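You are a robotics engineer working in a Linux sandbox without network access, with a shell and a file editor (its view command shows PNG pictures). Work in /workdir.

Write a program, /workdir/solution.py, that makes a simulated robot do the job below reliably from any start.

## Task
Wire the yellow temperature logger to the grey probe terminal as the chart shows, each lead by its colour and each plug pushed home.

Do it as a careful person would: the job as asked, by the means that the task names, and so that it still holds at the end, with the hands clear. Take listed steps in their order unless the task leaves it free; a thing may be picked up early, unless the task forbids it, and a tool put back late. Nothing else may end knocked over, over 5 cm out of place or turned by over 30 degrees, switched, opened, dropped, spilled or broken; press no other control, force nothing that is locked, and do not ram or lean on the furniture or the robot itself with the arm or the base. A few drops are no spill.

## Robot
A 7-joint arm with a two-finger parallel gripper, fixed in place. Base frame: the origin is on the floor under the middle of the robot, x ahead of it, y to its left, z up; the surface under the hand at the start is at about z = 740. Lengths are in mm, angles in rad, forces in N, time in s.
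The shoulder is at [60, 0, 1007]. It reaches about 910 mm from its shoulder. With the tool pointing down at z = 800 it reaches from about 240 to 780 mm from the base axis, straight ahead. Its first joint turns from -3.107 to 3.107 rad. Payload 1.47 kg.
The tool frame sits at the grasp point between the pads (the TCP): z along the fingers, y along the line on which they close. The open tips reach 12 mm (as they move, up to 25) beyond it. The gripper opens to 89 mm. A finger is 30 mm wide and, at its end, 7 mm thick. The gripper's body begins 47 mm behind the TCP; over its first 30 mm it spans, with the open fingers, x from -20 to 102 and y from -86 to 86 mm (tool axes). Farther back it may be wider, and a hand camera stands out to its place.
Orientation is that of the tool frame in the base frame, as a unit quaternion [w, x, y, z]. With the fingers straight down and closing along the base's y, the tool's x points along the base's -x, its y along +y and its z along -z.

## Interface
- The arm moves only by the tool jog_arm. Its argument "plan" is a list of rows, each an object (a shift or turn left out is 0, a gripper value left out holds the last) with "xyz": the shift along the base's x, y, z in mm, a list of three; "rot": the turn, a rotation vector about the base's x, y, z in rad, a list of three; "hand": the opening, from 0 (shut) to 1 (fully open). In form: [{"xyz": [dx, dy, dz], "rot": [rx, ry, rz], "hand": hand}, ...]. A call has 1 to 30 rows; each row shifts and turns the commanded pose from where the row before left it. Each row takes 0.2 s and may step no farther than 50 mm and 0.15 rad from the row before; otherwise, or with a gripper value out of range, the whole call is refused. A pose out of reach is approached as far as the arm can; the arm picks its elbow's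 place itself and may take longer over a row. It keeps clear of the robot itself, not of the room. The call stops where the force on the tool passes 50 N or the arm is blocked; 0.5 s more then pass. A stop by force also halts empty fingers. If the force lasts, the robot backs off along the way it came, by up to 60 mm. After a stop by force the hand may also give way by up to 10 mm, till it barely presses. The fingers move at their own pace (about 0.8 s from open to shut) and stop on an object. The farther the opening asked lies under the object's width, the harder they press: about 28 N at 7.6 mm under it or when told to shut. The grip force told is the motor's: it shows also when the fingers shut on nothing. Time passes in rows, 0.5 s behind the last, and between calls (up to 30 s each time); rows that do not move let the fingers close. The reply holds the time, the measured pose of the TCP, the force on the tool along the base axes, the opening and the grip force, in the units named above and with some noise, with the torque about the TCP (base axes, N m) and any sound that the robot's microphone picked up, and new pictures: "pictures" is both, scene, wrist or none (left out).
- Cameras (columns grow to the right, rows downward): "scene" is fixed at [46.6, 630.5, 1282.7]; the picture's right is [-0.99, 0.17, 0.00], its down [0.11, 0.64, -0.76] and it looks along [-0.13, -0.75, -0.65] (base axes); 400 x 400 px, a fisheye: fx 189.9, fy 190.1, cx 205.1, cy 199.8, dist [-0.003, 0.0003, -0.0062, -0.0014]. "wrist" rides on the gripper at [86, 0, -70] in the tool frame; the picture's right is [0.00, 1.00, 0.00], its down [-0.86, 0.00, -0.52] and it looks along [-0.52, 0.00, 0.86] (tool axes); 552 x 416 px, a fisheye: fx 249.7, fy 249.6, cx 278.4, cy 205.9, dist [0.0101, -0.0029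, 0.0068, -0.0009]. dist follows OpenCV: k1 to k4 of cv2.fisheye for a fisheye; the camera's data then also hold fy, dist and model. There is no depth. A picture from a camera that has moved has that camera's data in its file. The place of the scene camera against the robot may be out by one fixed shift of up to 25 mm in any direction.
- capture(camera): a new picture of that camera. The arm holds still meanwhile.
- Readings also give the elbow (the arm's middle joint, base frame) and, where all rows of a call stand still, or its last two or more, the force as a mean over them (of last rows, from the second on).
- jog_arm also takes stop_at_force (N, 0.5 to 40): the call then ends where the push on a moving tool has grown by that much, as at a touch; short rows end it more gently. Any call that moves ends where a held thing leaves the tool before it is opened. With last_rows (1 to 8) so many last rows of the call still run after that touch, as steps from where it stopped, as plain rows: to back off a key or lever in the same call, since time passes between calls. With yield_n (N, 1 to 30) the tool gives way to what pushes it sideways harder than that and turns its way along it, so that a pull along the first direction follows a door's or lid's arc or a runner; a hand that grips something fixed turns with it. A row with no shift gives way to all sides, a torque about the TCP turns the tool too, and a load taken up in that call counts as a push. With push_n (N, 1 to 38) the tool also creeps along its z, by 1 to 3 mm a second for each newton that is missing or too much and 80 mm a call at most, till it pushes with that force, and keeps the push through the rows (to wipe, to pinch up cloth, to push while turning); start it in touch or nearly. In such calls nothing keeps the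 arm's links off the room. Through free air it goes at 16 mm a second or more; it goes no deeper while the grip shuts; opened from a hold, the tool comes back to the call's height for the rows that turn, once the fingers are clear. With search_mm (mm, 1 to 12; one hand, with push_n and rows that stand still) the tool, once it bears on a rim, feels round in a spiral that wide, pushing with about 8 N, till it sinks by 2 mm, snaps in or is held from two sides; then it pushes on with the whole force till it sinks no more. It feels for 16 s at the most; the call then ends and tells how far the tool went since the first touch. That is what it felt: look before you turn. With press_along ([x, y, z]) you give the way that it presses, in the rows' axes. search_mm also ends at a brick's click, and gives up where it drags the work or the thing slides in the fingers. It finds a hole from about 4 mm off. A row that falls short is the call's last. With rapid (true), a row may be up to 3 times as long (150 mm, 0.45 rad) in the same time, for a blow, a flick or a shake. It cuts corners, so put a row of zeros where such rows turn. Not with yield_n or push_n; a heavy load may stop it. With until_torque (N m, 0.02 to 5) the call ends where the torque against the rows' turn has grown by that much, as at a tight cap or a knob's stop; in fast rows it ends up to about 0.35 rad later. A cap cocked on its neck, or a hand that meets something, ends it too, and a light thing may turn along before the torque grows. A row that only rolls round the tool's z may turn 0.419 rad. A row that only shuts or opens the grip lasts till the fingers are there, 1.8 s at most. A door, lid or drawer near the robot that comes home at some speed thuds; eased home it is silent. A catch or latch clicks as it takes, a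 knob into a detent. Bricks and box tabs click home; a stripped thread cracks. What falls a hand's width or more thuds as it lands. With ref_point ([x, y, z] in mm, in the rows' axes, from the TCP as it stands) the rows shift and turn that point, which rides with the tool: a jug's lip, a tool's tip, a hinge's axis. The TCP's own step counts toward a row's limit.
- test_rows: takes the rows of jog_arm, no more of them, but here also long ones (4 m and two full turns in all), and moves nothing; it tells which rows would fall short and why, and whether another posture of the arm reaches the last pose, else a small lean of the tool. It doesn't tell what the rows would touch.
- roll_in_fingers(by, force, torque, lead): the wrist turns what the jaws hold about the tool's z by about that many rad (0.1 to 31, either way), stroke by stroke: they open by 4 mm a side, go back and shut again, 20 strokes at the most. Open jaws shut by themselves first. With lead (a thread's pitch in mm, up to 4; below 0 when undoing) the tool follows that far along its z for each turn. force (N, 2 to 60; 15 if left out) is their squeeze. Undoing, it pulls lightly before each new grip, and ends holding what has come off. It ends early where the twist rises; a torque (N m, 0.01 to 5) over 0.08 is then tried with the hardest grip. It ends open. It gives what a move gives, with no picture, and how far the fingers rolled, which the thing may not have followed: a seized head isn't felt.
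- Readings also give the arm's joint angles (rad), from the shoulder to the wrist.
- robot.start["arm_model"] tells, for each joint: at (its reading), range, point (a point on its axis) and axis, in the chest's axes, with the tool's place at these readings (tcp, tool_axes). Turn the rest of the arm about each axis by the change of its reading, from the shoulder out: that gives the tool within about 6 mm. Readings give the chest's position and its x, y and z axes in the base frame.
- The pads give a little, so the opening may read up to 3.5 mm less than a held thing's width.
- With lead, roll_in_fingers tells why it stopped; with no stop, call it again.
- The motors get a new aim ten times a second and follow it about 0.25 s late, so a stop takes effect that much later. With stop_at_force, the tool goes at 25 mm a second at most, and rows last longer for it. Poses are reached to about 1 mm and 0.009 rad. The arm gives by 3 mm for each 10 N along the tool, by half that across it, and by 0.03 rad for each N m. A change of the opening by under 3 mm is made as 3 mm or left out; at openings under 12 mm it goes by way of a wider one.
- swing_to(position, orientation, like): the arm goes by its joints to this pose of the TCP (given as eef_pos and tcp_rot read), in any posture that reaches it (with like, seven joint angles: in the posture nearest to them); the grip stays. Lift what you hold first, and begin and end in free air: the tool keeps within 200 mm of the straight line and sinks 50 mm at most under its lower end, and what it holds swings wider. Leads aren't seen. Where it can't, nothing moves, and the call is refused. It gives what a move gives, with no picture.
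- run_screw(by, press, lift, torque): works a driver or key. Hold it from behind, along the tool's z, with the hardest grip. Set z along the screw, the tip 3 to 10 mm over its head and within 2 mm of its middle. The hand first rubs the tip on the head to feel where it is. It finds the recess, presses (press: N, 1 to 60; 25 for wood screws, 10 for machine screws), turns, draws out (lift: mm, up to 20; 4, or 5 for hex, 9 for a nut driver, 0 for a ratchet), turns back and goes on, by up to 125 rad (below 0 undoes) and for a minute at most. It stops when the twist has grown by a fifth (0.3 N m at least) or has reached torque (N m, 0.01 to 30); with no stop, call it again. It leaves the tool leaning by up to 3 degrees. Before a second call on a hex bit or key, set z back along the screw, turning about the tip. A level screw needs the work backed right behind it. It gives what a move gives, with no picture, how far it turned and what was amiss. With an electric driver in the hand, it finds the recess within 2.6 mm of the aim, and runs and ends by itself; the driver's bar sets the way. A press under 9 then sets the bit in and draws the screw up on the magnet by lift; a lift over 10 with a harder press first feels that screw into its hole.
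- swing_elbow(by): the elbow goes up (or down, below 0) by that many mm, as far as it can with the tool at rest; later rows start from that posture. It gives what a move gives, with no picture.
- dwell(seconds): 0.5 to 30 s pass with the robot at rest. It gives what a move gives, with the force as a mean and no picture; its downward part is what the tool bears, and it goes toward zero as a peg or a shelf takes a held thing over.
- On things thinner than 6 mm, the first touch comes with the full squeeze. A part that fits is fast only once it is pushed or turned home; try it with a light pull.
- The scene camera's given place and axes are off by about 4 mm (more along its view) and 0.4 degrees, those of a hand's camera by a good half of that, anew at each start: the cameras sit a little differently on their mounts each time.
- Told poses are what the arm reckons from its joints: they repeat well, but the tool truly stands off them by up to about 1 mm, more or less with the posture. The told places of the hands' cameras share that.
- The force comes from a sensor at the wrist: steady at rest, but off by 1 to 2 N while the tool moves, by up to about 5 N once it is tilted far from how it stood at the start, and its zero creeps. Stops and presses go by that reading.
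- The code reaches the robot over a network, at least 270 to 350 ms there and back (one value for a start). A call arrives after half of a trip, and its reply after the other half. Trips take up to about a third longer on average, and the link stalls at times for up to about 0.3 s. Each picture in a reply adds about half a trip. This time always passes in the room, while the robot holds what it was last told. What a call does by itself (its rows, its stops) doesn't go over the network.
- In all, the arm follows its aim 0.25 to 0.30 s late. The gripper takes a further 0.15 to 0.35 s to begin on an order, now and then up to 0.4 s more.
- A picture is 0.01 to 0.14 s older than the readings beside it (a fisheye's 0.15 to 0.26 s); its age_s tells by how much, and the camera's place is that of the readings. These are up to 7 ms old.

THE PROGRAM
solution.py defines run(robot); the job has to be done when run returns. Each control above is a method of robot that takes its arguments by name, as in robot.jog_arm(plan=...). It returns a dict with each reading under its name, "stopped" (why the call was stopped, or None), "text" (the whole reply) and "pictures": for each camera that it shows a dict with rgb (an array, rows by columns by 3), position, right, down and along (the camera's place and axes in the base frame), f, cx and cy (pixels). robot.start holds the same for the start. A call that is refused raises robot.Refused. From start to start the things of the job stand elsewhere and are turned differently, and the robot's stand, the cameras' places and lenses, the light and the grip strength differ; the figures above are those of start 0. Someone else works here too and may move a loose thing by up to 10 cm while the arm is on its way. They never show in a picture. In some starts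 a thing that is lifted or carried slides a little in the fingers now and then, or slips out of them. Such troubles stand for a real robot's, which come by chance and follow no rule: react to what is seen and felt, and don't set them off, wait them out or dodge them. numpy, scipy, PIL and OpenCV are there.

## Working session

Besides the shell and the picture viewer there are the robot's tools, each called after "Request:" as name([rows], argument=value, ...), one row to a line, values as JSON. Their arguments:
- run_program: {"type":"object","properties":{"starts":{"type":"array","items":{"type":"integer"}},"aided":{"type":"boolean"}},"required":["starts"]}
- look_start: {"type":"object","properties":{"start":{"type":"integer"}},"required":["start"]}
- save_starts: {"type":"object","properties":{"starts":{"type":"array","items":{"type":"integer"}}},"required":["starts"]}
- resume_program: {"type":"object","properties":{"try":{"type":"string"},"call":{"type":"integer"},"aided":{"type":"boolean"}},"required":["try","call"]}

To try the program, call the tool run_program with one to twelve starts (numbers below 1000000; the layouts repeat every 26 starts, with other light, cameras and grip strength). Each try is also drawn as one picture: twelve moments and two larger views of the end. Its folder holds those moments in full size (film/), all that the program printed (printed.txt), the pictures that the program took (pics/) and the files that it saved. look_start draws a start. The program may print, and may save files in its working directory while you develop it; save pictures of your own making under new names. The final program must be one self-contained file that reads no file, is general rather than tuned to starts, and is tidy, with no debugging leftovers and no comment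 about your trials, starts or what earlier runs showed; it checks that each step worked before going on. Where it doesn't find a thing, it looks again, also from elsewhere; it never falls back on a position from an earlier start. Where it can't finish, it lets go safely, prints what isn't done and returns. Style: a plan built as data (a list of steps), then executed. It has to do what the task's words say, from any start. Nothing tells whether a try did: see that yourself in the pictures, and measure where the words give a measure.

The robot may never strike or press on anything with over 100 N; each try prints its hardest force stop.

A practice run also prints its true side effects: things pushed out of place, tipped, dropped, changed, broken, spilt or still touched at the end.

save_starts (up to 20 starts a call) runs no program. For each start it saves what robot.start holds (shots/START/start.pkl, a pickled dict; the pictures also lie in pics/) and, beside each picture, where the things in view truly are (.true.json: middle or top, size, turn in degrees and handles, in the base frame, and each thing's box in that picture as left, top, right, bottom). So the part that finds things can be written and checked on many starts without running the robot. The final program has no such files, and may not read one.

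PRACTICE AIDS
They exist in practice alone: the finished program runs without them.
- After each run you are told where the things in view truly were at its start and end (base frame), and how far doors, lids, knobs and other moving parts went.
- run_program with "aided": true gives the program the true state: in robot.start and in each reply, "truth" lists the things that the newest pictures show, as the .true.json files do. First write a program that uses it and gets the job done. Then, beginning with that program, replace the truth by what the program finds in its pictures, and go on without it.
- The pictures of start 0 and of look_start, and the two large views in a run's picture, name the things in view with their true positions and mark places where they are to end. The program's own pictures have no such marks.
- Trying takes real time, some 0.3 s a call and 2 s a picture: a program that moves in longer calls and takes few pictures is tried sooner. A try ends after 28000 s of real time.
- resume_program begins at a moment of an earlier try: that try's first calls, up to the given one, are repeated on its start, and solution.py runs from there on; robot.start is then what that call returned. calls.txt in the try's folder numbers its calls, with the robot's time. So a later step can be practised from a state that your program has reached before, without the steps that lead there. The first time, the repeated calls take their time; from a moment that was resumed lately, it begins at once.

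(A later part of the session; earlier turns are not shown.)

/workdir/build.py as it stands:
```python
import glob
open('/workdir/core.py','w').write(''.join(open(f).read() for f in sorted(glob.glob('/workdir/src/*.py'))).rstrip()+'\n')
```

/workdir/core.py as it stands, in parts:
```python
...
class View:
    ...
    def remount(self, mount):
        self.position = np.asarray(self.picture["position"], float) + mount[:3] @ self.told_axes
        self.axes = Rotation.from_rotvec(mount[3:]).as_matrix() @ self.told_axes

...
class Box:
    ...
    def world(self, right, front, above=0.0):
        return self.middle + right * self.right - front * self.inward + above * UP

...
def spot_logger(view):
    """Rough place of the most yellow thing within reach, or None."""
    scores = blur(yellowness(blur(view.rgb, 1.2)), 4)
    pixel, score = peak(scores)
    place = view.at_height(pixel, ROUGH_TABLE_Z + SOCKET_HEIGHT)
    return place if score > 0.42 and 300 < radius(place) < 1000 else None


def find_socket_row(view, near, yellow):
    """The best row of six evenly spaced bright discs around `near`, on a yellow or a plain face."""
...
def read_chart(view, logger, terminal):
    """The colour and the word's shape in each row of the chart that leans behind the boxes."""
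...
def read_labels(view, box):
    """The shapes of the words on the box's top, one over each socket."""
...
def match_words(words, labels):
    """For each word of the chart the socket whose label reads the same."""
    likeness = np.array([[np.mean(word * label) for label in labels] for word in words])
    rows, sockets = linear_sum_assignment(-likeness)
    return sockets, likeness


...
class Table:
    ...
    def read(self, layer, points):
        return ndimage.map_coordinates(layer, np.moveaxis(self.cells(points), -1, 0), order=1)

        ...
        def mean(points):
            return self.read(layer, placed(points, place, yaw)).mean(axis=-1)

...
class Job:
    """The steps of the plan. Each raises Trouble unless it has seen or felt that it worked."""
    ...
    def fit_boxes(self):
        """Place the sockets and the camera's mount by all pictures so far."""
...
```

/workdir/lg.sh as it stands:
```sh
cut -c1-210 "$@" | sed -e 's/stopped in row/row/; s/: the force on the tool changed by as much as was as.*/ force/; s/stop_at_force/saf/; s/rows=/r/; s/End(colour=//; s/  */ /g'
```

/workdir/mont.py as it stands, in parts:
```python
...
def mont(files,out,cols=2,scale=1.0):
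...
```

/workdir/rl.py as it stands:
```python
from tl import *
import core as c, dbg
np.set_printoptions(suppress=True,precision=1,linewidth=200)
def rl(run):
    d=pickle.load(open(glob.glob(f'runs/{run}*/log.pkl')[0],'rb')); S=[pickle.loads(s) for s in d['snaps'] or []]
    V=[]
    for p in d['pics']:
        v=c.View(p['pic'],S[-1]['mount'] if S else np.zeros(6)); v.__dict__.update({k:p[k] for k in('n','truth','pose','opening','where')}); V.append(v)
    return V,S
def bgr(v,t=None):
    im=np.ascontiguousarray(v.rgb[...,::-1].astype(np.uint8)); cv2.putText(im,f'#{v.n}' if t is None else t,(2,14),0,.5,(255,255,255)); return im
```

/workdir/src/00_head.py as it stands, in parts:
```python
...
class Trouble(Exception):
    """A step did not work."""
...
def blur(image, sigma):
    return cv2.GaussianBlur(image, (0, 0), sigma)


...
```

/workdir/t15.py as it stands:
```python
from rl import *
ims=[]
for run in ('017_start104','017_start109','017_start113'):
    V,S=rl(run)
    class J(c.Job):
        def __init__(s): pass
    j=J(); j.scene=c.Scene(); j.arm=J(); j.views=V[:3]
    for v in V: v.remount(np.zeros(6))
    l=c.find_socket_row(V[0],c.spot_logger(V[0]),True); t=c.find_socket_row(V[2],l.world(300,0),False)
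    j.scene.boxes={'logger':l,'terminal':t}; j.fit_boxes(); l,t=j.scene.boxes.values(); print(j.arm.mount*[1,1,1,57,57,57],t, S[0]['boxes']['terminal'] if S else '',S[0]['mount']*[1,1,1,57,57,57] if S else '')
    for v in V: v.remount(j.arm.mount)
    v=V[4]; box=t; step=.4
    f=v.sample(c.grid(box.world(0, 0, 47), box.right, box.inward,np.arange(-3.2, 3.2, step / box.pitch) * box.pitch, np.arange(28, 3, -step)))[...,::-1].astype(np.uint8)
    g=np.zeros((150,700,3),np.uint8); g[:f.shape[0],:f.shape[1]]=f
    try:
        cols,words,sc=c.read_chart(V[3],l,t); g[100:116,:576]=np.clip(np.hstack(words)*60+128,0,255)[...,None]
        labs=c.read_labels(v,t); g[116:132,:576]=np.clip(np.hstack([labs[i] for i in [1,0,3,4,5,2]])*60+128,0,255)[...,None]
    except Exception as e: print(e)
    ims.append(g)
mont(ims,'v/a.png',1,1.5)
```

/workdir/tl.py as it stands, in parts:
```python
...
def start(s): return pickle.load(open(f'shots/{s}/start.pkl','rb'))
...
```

View /workdir/v/a.png

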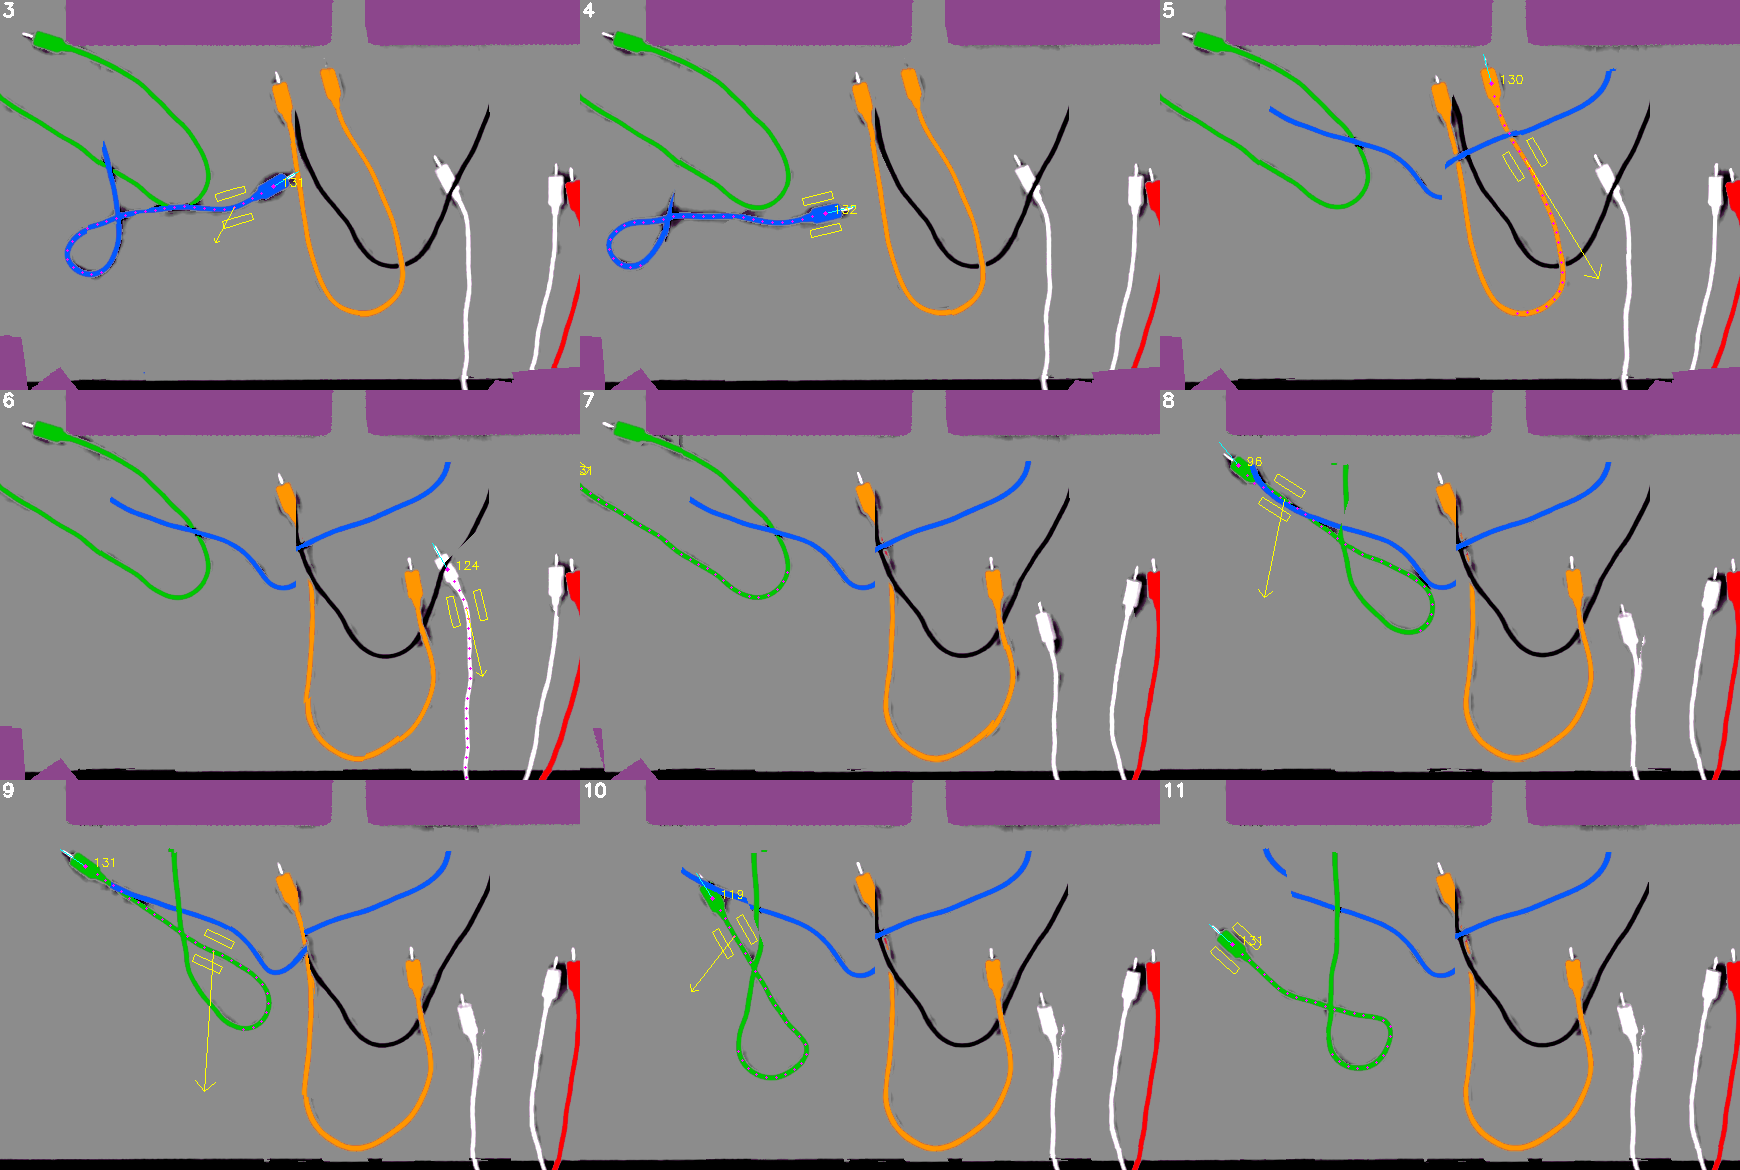

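```bash
cd /workdir && python3 sm.py 020_start136 020_start138 020_start131 | cut -c1-150; grep -n -B14 -m1 "passed its limit" runs/020_start136/log.txt | sh lg.sh | cut -c1-150; python3 - <<'EOF'
from rl import *
ims=[]
for r,ks in (('136',[-8,-7,-1]),('138',[-12,-6,-2]),('137',[-9,-8,-7]),('141',[-9,-8,-7])):
    V,S=rl('020_start'+r); ims+=[bgr(V[k],f'{r} #{V[k].n}') for k in ks]
mont(ims,'v/a.png',3)
EOF
```

```text
== 020_start136
0 #35 t69 L5 orange -45,52 y-0.29 p0.38 c0 s1.32 L4 snap@22
1 #61 t135 L6 orange 44,184 y-0.10 p0.0 c0 s1.31 tug [ 24 219]
2 #81 t176 L5 orange 50,178 y-0.20 p0.0 c0 s1.28 tug [-28 293]
3 #102 t223 L5 orange 53,177 y-0.18 p0.0 c0 s1.31 T5 snap@22
4 #127 t292 L5 black 223,120 y0.02 p0.0 c0 s1.27 T2 snap@22
5 #151 t351 L5 black 167,118 y0.30 p0.0 c8 s1.29 L5 !the fingers came down on a cord
6 #168 t386 L5 black 167,118 y0.36 p0.0 c9 s1.30 L5 FORK
7 #211 t480 L10 white 348,140 y-0.19 p0.0 c0 s1.31 tug [321 277]
8 #242 t543 L10 green -116,119 y1.00 p0.0 c0 s1.32 L2 snap@32
9 #279 t629 L11 green 125,176 y-0.31 p0.0 c0 s1.30 tug [191 299] !the arm did not get to [493. 252. 873.]: the !the arm did not get to [493. 252. 873.
== 020_start138
0 #35 t68 L5 orange -83,136 y-0.43 p0.0 c0 s1.29 L4 snap@22
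1 #59 t134 L5 orange -19,77 y0.26 p0.38 c0 s1.32 T5 snap@22
2 #84 t210 L5 blue 64,104 y0.70 p0.0 c0 s1.32 L0 snap@22
3 #108 t272 L5 blue 116,146 y-0.36 p0.0 c0 s1.16 tug [ 24 185]
4 #129 t318 L5 blue 71,167 y-0.67 p0.0 c97 s1.32 tug [-24 137] !the fingers came down on a cord
5 #146 t352 L5 blue 19,185 y-0.67 p0.0 c0 s1.30 tug [-120 199]
6 #167 t400 L5 blue -47,171 y-1.25 p0.0 c25 s1.32 tug [-54 310]
7 #198 t461 L10 red 483,88 y-0.40 p0.0 c0 s1.32 T4 snap@32
8 #233 t543 L10 red 347,128 y-0.37 p0.0 c0 s1.06 tug [277 200]
9 #266 t609 L11 red 298,95 y-0.04 p0.2 c3 s1.14 L3 SEARCH snap@9
10 #304 t702 L11 white 330,217 y-0.32 p0.0 c14 s1.32 T0 snap@22
11 #338 t783 L10 white 176,190 y-0.44 p0.0 c0 s1.21 tug [132 280 ]
12 #369 t849 L10 white 147,185 y-0.33 p0.0 c0 s1.32 L1 snap@22
13 #404 t928 L10 green -229,16 y0.04 p0.0 c0 s1.30 L2 FORK
14 #447 t1032 L10 green -80,146 y-0.13 p0.0 c0 s1.29 tug [-215 179]
15 #468 t1079 L5 green -108,138 y-0.63 p0.0 c0 s1.15 tug [-84 276 ]
16 #499 t1140 L10 green -56,138 y-0.39 p0.0 c0 s1.32 T3 snap@22
17 #534 t1230 L10 blue -126,277 y-1.76 p0.0 c0 s1.32 tug [-224 297]
== 020_start131
0 #35 t61 L5 white 352,83 y0.73 p0.2 c0 s1.33 T0 snap@22
1 #61 t123 L6 white 291,66 y-0.76 p0.38 c0 s1.33 L1 snap@22
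2 #86 t191 L5 black 199,107 y-0.21 p0.2 c0 s1.20 T2 snap@32
3 #111 t252 L5 black 146,123 y0.03 p0.0 c0 s1.14 tug [198 170]
4 #131 t294 L5 black 188,170 y0.48 p0.0 c0 s1.20 tug [287 159]
5 #152 t339 L5 black 249,138 y0.94 p0.0 c23 s1.29 L5 SEARCH snap@22
6 #178 t406 L5 orange -39,90 y0.02 p0.2 c6 s1.30 L4 SEARCH snap@32
7 #205 t472 L5 orange 46,184 y-0.10 p0.0 c0 s1.31 tug [-21 307]
8 #235 t528 L10 orange 41,184 y-0.15 p0.0 c0 s1.31 tug [-32 303]
9 #255 t566 L5 orange 37,184 y-0.23 p0.0 c0 s1.31 tug [-46 296]
10 #277 t608 L6 orange 33,173 y-0.24 p0.0 c0 s1.31 tug [-51 285]
11 #297 t648 L5 orange 27,172 y-0.33 p0.0 c0 s1.31 tug [-66 276]
12 #317 t688 L5 orange 23,172 y-0.38 p0.0 c0 s1.31 tug [-28 301]
13 #337 t731 L5 orange 50,164 y0.21 p0.0 c0 s1.32 tug [-67 241] !the fingers came down on a cord
14 #356 t770 L6 orange 53,202 y-0.09 p0.0 c0 s1.31 tug [-55 290]
15 #379 t818 L6 orange -5,190 y-0.51 p0.0 c0 s1.16 tug [ 23 285]
16 #400 t862 L5 orange 40,182 y-0.11 p0.0 c0 s1.15 tug [ 32 251]
17 #420 t904 L5 orange 50,196 y-0.46 p0.0 c0 s1.11 tug [ 32 231]
18 #442 t947 L6 orange 42,201 y-0.59 p0.0 c0 s1.25 tug [ 19 234]
19 #462 t988 L5 orange 62,180 y-0.85 p0.2 c3 s1.31 T5 snap@32
20 #488 t1061 L5 red 500,122 y-0.53 p0.2 c0 s1.30 T4 FORK
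21 #520 t1140 L5 red 333,170 y-0.57 p0.0 c0 s1.32 tug [321 239]
22 #540 t1182 L5 red 325,171 y-0.26 p0.0 c0 s1.21 tug [288 306]
337- #278 t=629 rswing -> [104.8 244.2 88.8] w=88.6 el=-0 F=[ 0.1 -0.2 -0.6] 
338- #279 picture 80
339-tug real=817 [green at [124.7 176.4] yaw -0.31 pitch 0.0 open 17.0 clutter 0 score 1.30 cost -93 -> tug [191.1 299.6]]
340- #280 t=633 r4 -> [124.8 176.8 89.6] w=17.6 el=8 F=[ 0. -0.3 -0.2] 
341- #281 t=634 r4 -> [124.8 176.4 33.5] w=17.6 el=10 F=[ 0.1 0.1 -0.2] 
342- #282 t=638 r13 saf=4 -> [124.3 176.7 -13.6] w=17.6 el=13 F=[ 0. -0.1 -0.2] 
343- #283 t=641 r12 saf=2.5 -> [124.1 176.2 -20.8] w=17.6 el=13 F=[-0.2 -0.1 0.1] STOP row 11 force
344- #284 t=642 r2 -> [124.1 176.2 -20.8] w=17.6 el=13 F=[-0.1 -0.1 0. ] 
345- #285 t=645 r3 -> [124.1 176.2 -20.9] w=2.9 el=13 F=[-0.1 -0. -0.1] 
346- #286 t=650 r21 saf=5 -> [161.9 244.5 -0.2] w=2.9 el=4 F=[-0.1 0.3 -0.5] 
347- #287 t=653 r14 saf=5 -> [180.4 278.6 1.4] w=2.9 el=2 F=[ 0.6 3. -0.1] STOP row 11 force
348- #288 t=655 r3 -> [180.4 279.7 -0.5] w=20.2 el=1 F=[ 0.2 1.4 -0.2] 
349- #289 t=657 r5 -> [179. 277.1 90.7] w=20.5 el=-2 F=[ 1.4 7.6 -2.5] 
350-choose_grasp real=863
351: #290 t=658 rswing -> [304. 157.4 85.8] w=23.8 el=2 F=[-9.7 23.1 -5.5] STOP the force on the tool passed its limit at 69 N (the readings are from 
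```

View /workdir/v/a.png

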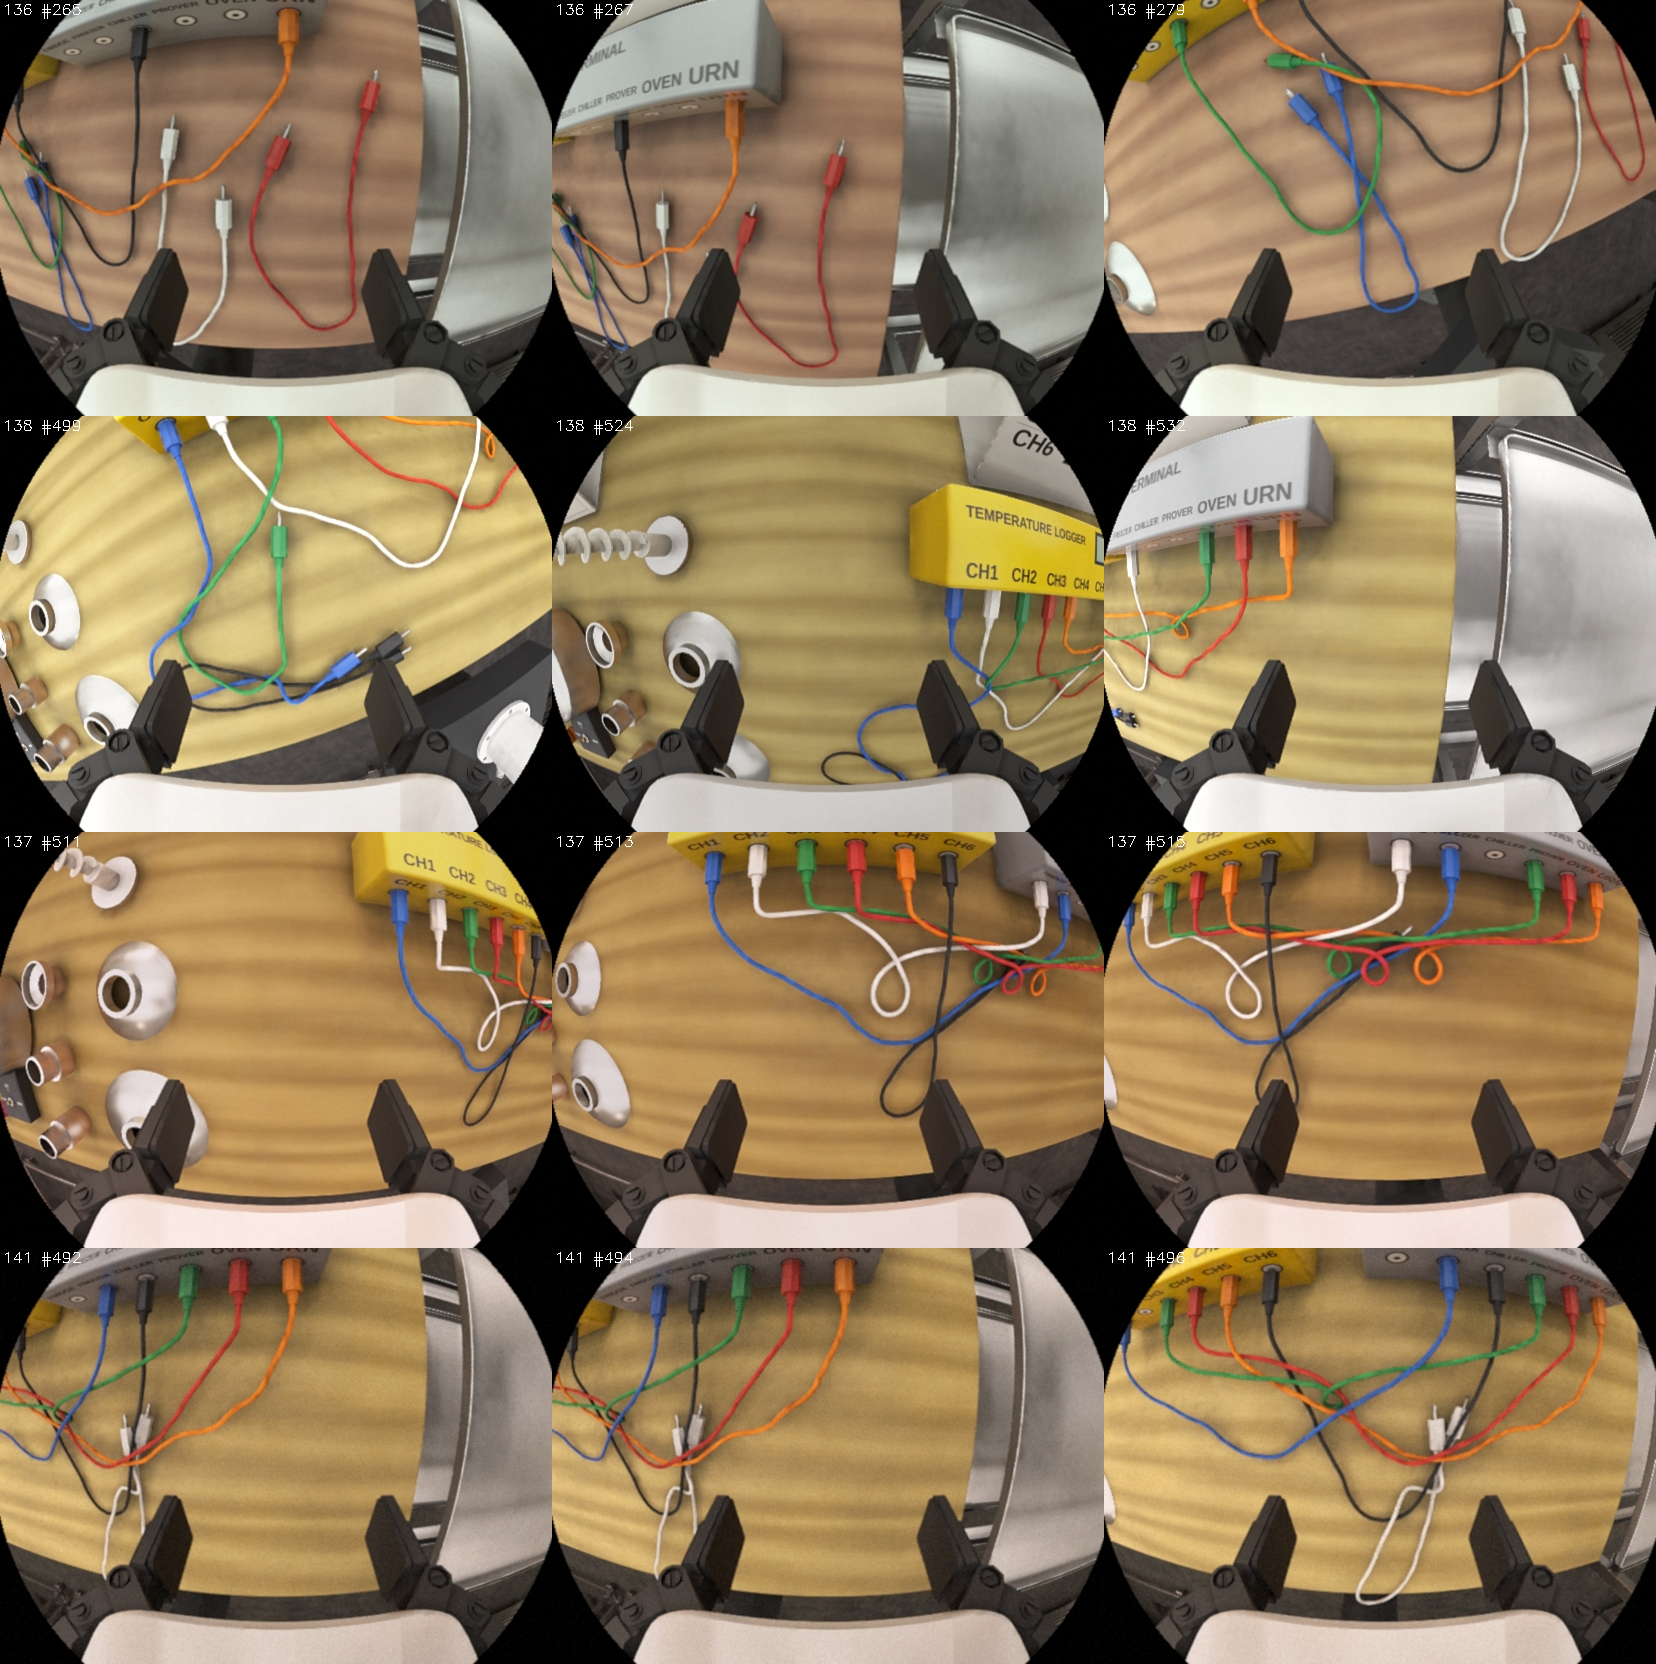

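```bash
cd /workdir && python3 - <<'EOF'
import cv2
from rl import *
im=cv2.imread('runs/020_start136/film.png')[600:,690:1230]
ims=[im]
for r in ('132','134'):
    V,S=rl('020_start'+r); ims+=[bgr(v,f'{r} #{v.n}') for v in V if v.where=='read_wiring'][:2]
mont(ims,'v/a.png',3)
EOF
```

```text
(no output)
```

View /workdir/v/a.png

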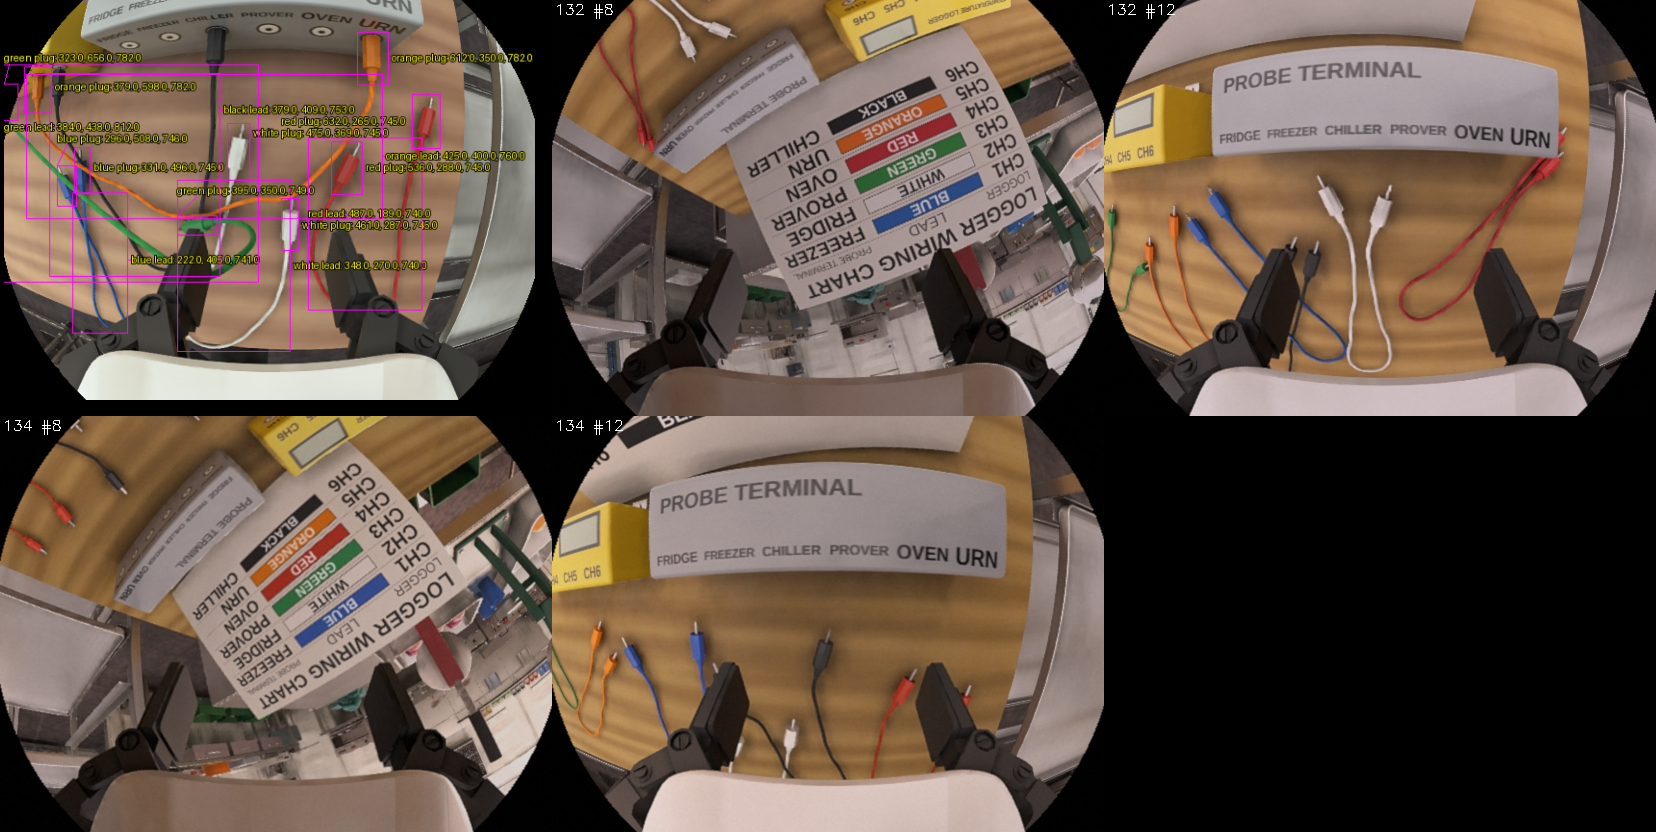

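```bash
cd /workdir && grep -h -A9 "^tug" runs/020_*/log.txt | grep "stop_at_force=5" | grep -o "w=[0-9.]*" | sort | uniq -c | tr '\n' ' '; grep -h -A10 "^tug" runs/020_*/log.txt | grep "stop_at_force=5" | grep -c STOP; cat > t18.py <<'EOF'
from rl import *
import sys
rows=[]
for r in sorted(glob.glob('runs/020_start*')):
    r=r[5:]
    V,S=rl(r); W=[v for v in V if v.where=='read_wiring']
    class R: start=dict(eef_pos=[400,0,1000],tcp_rot=[0,0,1,0],pictures={'wrist':V[0].picture}); start['joint angles']=[0]*7
    j=c.Job(R); j.views=[v for v in V if v.where.startswith('find')][-3:]
    for v in V: v.remount(np.zeros(6))
    l=c.find_socket_row(j.views[0],c.spot_logger(j.views[0]),True); j.scene.boxes={'logger':l,'terminal':c.find_socket_row(j.views[-1],l.world(300,0),False)}; j.fit_boxes()
    for v in V: v.remount(j.arm.mount)
    l,t=j.scene.boxes.values()
    for a,b in zip(W[::2],W[1::2]):
        col,words,sc=c.read_chart(a,l,t); lab=c.read_labels(b,t); s,L=c.match_words(words,lab)
        print(r,round(sc,2),s,L[range(6),s].round(2).tolist(),round(t.pitch,1))
        if L[range(6),s].min()<.55: rows+=[np.hstack([words[i] for i in (1,0,5,2,3,4)]),np.hstack(lab),np.zeros((6,576))]
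cv2.imwrite('v/a.png',cv2.resize(np.clip(128-50*np.vstack(rows),0,255).astype(np.uint8),None,fx=2,fy=2))
EOF
python3 t18.py
```

```text
      1 w=2.4      19 w=2.7      13 w=2.8      14 w=2.9      10 w=3.1      38 w=3.2       7 w=3.3      11 w=3.5       8 w=3.6       2 w=4.1       2 w=5.3 13
020_start130 0.61 [1 0 3 4 5 2] [0.8299999833106995, 0.8899999856948853, 0.8899999856948853, 0.9599999785423279, 0.9599999785423279, 0.8999999761581421] 39.8
020_start131 0.66 [1 0 3 4 5 2] [0.8899999856948853, 0.9100000262260437, 0.8999999761581421, 0.8999999761581421, 0.949999988079071, 0.8799999952316284] 38.9
020_start132 0.66 [0 1 3 4 5 2] [0.10999999940395355, 0.15000000596046448, 0.8199999928474426, 0.949999988079071, 0.9800000190734863, 0.8399999737739563] 38.9
020_start132 0.66 [0 1 3 4 5 2] [0.1599999964237213, -0.029999999329447746, 0.8199999928474426, 0.9599999785423279, 0.9800000190734863, 0.8799999952316284] 38.9
020_start132 0.65 [1 0 3 4 5 2] [0.800000011920929, 0.8700000047683716, 0.8299999833106995, 0.9599999785423279, 0.9800000190734863, 0.8299999833106995] 38.9
020_start133 0.66 [1 0 3 4 5 2] [0.800000011920929, 0.8799999952316284, 0.8999999761581421, 0.9800000190734863, 0.9300000071525574, 0.8600000143051147] 41.1
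020_start134 0.66 [1 0 3 4 5 2] [0.8999999761581421, 0.8500000238418579, 0.9200000166893005, 0.2199999988079071, 0.20999999344348907, 0.8999999761581421] 40.4
020_start134 0.66 [1 0 3 4 5 2] [0.8999999761581421, 0.9300000071525574, 0.10000000149011612, -0.10999999940395355, 0.009999999776482582, 0.8799999952316284] 40.4
020_start134 0.66 [1 0 4 3 5 2] [0.9300000071525574, 0.8799999952316284, 0.019999999552965164, 0.07000000029802322, -0.07000000029802322, 0.8799999952316284] 40.4
020_start135 0.67 [1 0 3 4 5 2] [0.7900000214576721, 0.7599999904632568, 0.8799999952316284, 0.949999988079071, 0.9700000286102295, 0.8500000238418579] 40.2
020_start136 0.66 [1 0 3 4 5 2] [0.8199999928474426, 0.8199999928474426, 0.8899999856948853, 0.9200000166893005, 0.949999988079071, 0.8799999952316284] 40.5
020_start137 0.67 [1 0 3 4 5 2] [0.8399999737739563, 0.8600000143051147, 0.8399999737739563, 0.9599999785423279, 0.9700000286102295, 0.8999999761581421] 38.6
020_start138 0.67 [1 0 3 4 5 2] [0.8600000143051147, 0.8999999761581421, 0.8999999761581421, 0.9800000190734863, 0.9700000286102295, 0.9100000262260437] 39.8
020_start139 0.64 [1 0 3 4 5 2] [0.8399999737739563, 0.8899999856948853, 0.8500000238418579, 0.9700000286102295, 0.949999988079071, 0.8999999761581421] 39.8
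020_start140 0.66 [1 0 3 4 5 2] [0.8600000143051147, 0.9100000262260437, 0.8999999761581421, 0.9399999976158142, 0.9900000095367432, 0.8799999952316284] 38.7
020_start141 0.66 [1 0 3 4 5 2] [0.8399999737739563, 0.7599999904632568, 0.8700000047683716, 0.9700000286102295, 0.9900000095367432, 0.9100000262260437] 39.8
```

View /workdir/v/a.png

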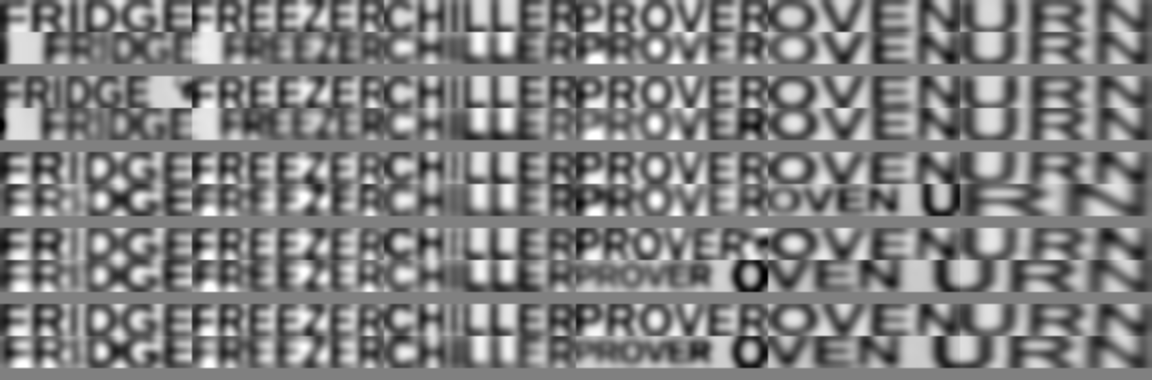

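```bash
cd /workdir && cat > ed.py <<'EOF'
def sub(f,a,b):
    f='/workdir/'+f; s=open(f).read(); assert s.count(a)==1,(f,a,s.count(a)); open(f,'w').write(s.replace(a,b))
def between(f,a,b,new):
    f='/workdir/'+f; s=open(f).read(); i=s.index(a); j=s.index(b,i) if b else len(s); open(f,'w').write(s[:i]+new+s[j:])
EOF
python3 - <<'EOF'
from ed import *
f='src/25_chart.py'
between(f,'def word_shape','def read_chart','''def heaviest_run(profile, least, gap):
    """The stretch of a profile that holds the most, bridging gaps where it falls under `least`."""
    marked = np.nonzero(profile > least)[0]
    run = max(np.split(marked, np.nonzero(np.diff(marked) > gap)[0] + 1), key=lambda run: profile[run].sum())
    if len(run) < 4:
        raise Trouble("a word cannot be made out")
    return slice(run[0], run[-1] + 1)


def word_shape(patch):
    """A word cut to its outline and brought to a common size and contrast."""
    strong = patch > 0.5 * np.percentile(patch, 98)
    rows = heaviest_run(strong.sum(axis=1), 0.15 * strong.sum(axis=1).max(), 1)
    columns = heaviest_run(strong[rows].sum(axis=0), 1, 0.6 * (rows.stop - rows.start))
    shape = blur(cv2.resize(patch[rows, columns], (96, 16)), 1.5)
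    return (shape - shape.mean()) / shape.std()


''')
between(f,'    cuts = (np.arange(1, 8)','def match_words','''    middle, pitch = words.shape[1] // 2, box.pitch / step
    strokes = np.abs(np.diff(words[:, round(pitch):-round(pitch)])).mean(axis=1)
    line = 40 + np.argmax(blur(strokes, 4)[40:-40])
    written = blur(words[line - 8:line + 9].max(axis=0), 2.5).ravel()
    combs = [(middle + shift + np.arange(-3, 4) * pitch * stretch).astype(int)
             for shift in range(-20, 21) for stretch in np.linspace(0.92, 1.08, 41)]
    cuts = min(combs, key=lambda comb: written[comb].sum())
    return [word_shape(words[line - 18:line + 19, a:b]) for a, b in zip(cuts, cuts[1:])]


''')
EOF
python3 build.py; sed -i 's/L\[range(6),s\].round(2).tolist()/(L[range(6),s]*100).astype(int),int(np.sort(L)[:,-2].max()*100)/; s/^cv2.imwrite/if rows: cv2.imwrite/' t18.py; python3 t18.py; python3 t15.py | tail -30 | cut -c1-150
```

```text
020_start130 0.61 [1 0 3 4 5 2] [82 88 89 96 96 89] 38 39.8
020_start131 0.66 [1 0 3 4 5 2] [89 91 89 90 94 88] 42 38.9
020_start132 0.66 [1 0 3 4 5 2] [81 82 82 94 98 83] 40 38.9
020_start132 0.66 [1 0 3 4 5 2] [80 88 82 95 98 87] 44 38.9
020_start132 0.65 [1 0 3 4 5 2] [80 86 83 95 98 83] 43 38.9
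020_start133 0.66 [1 0 3 4 5 2] [79 87 89 97 92 86] 50 41.1
020_start134 0.66 [1 0 3 4 5 2] [90 85 92 95 96 90] 41 40.4
020_start134 0.66 [1 0 3 4 5 2] [90 93 15 94 94 88] 40 40.4
020_start134 0.66 [1 0 3 4 5 2] [93 87 86 94 97 88] 46 40.4
020_start135 0.67 [1 0 3 4 5 2] [79 75 87 94 97 85] 44 40.2
020_start136 0.66 [1 0 3 4 5 2] [81 81 88 91 94 88] 45 40.5
020_start137 0.67 [1 0 3 4 5 2] [83 86 84 95 97 89] 43 38.6
020_start138 0.67 [1 0 3 4 5 2] [86 89 90 97 97 90] 42 39.8
020_start139 0.64 [1 0 3 4 5 2] [83 88 84 96 95 90] 43 39.8
020_start140 0.66 [1 0 3 4 5 2] [86 91 89 93 98 88] 47 38.7
020_start141 0.66 [1 0 3 4 5 2] [84 76 87 97 98 91] 40 39.8
[ 0.8  0.8  0.9 -0.2 -0.3  0.1] Box(middle=array([761.7, 137.7, 787.3]), yaw=np.float64(0.7726288034553097), pitch=np.float64(39.515131711736686))  Traceback (most recent call last):
  File "/workdir/t15.py", line 4, in <module>
    V,S=rl(run)
        ~~^^^^^
  File "/workdir/rl.py", line 5, in rl
    d=pickle.load(open(glob.glob(f'runs/{run}*/log.pkl')[0],'rb')); S=[pickle.loads(s) for s in d['snaps'] or []]
                       ~~~~~~~~~~~~~~~~~~~~~~~~~~~~~~~~~^^^
IndexError: list index out of range
```

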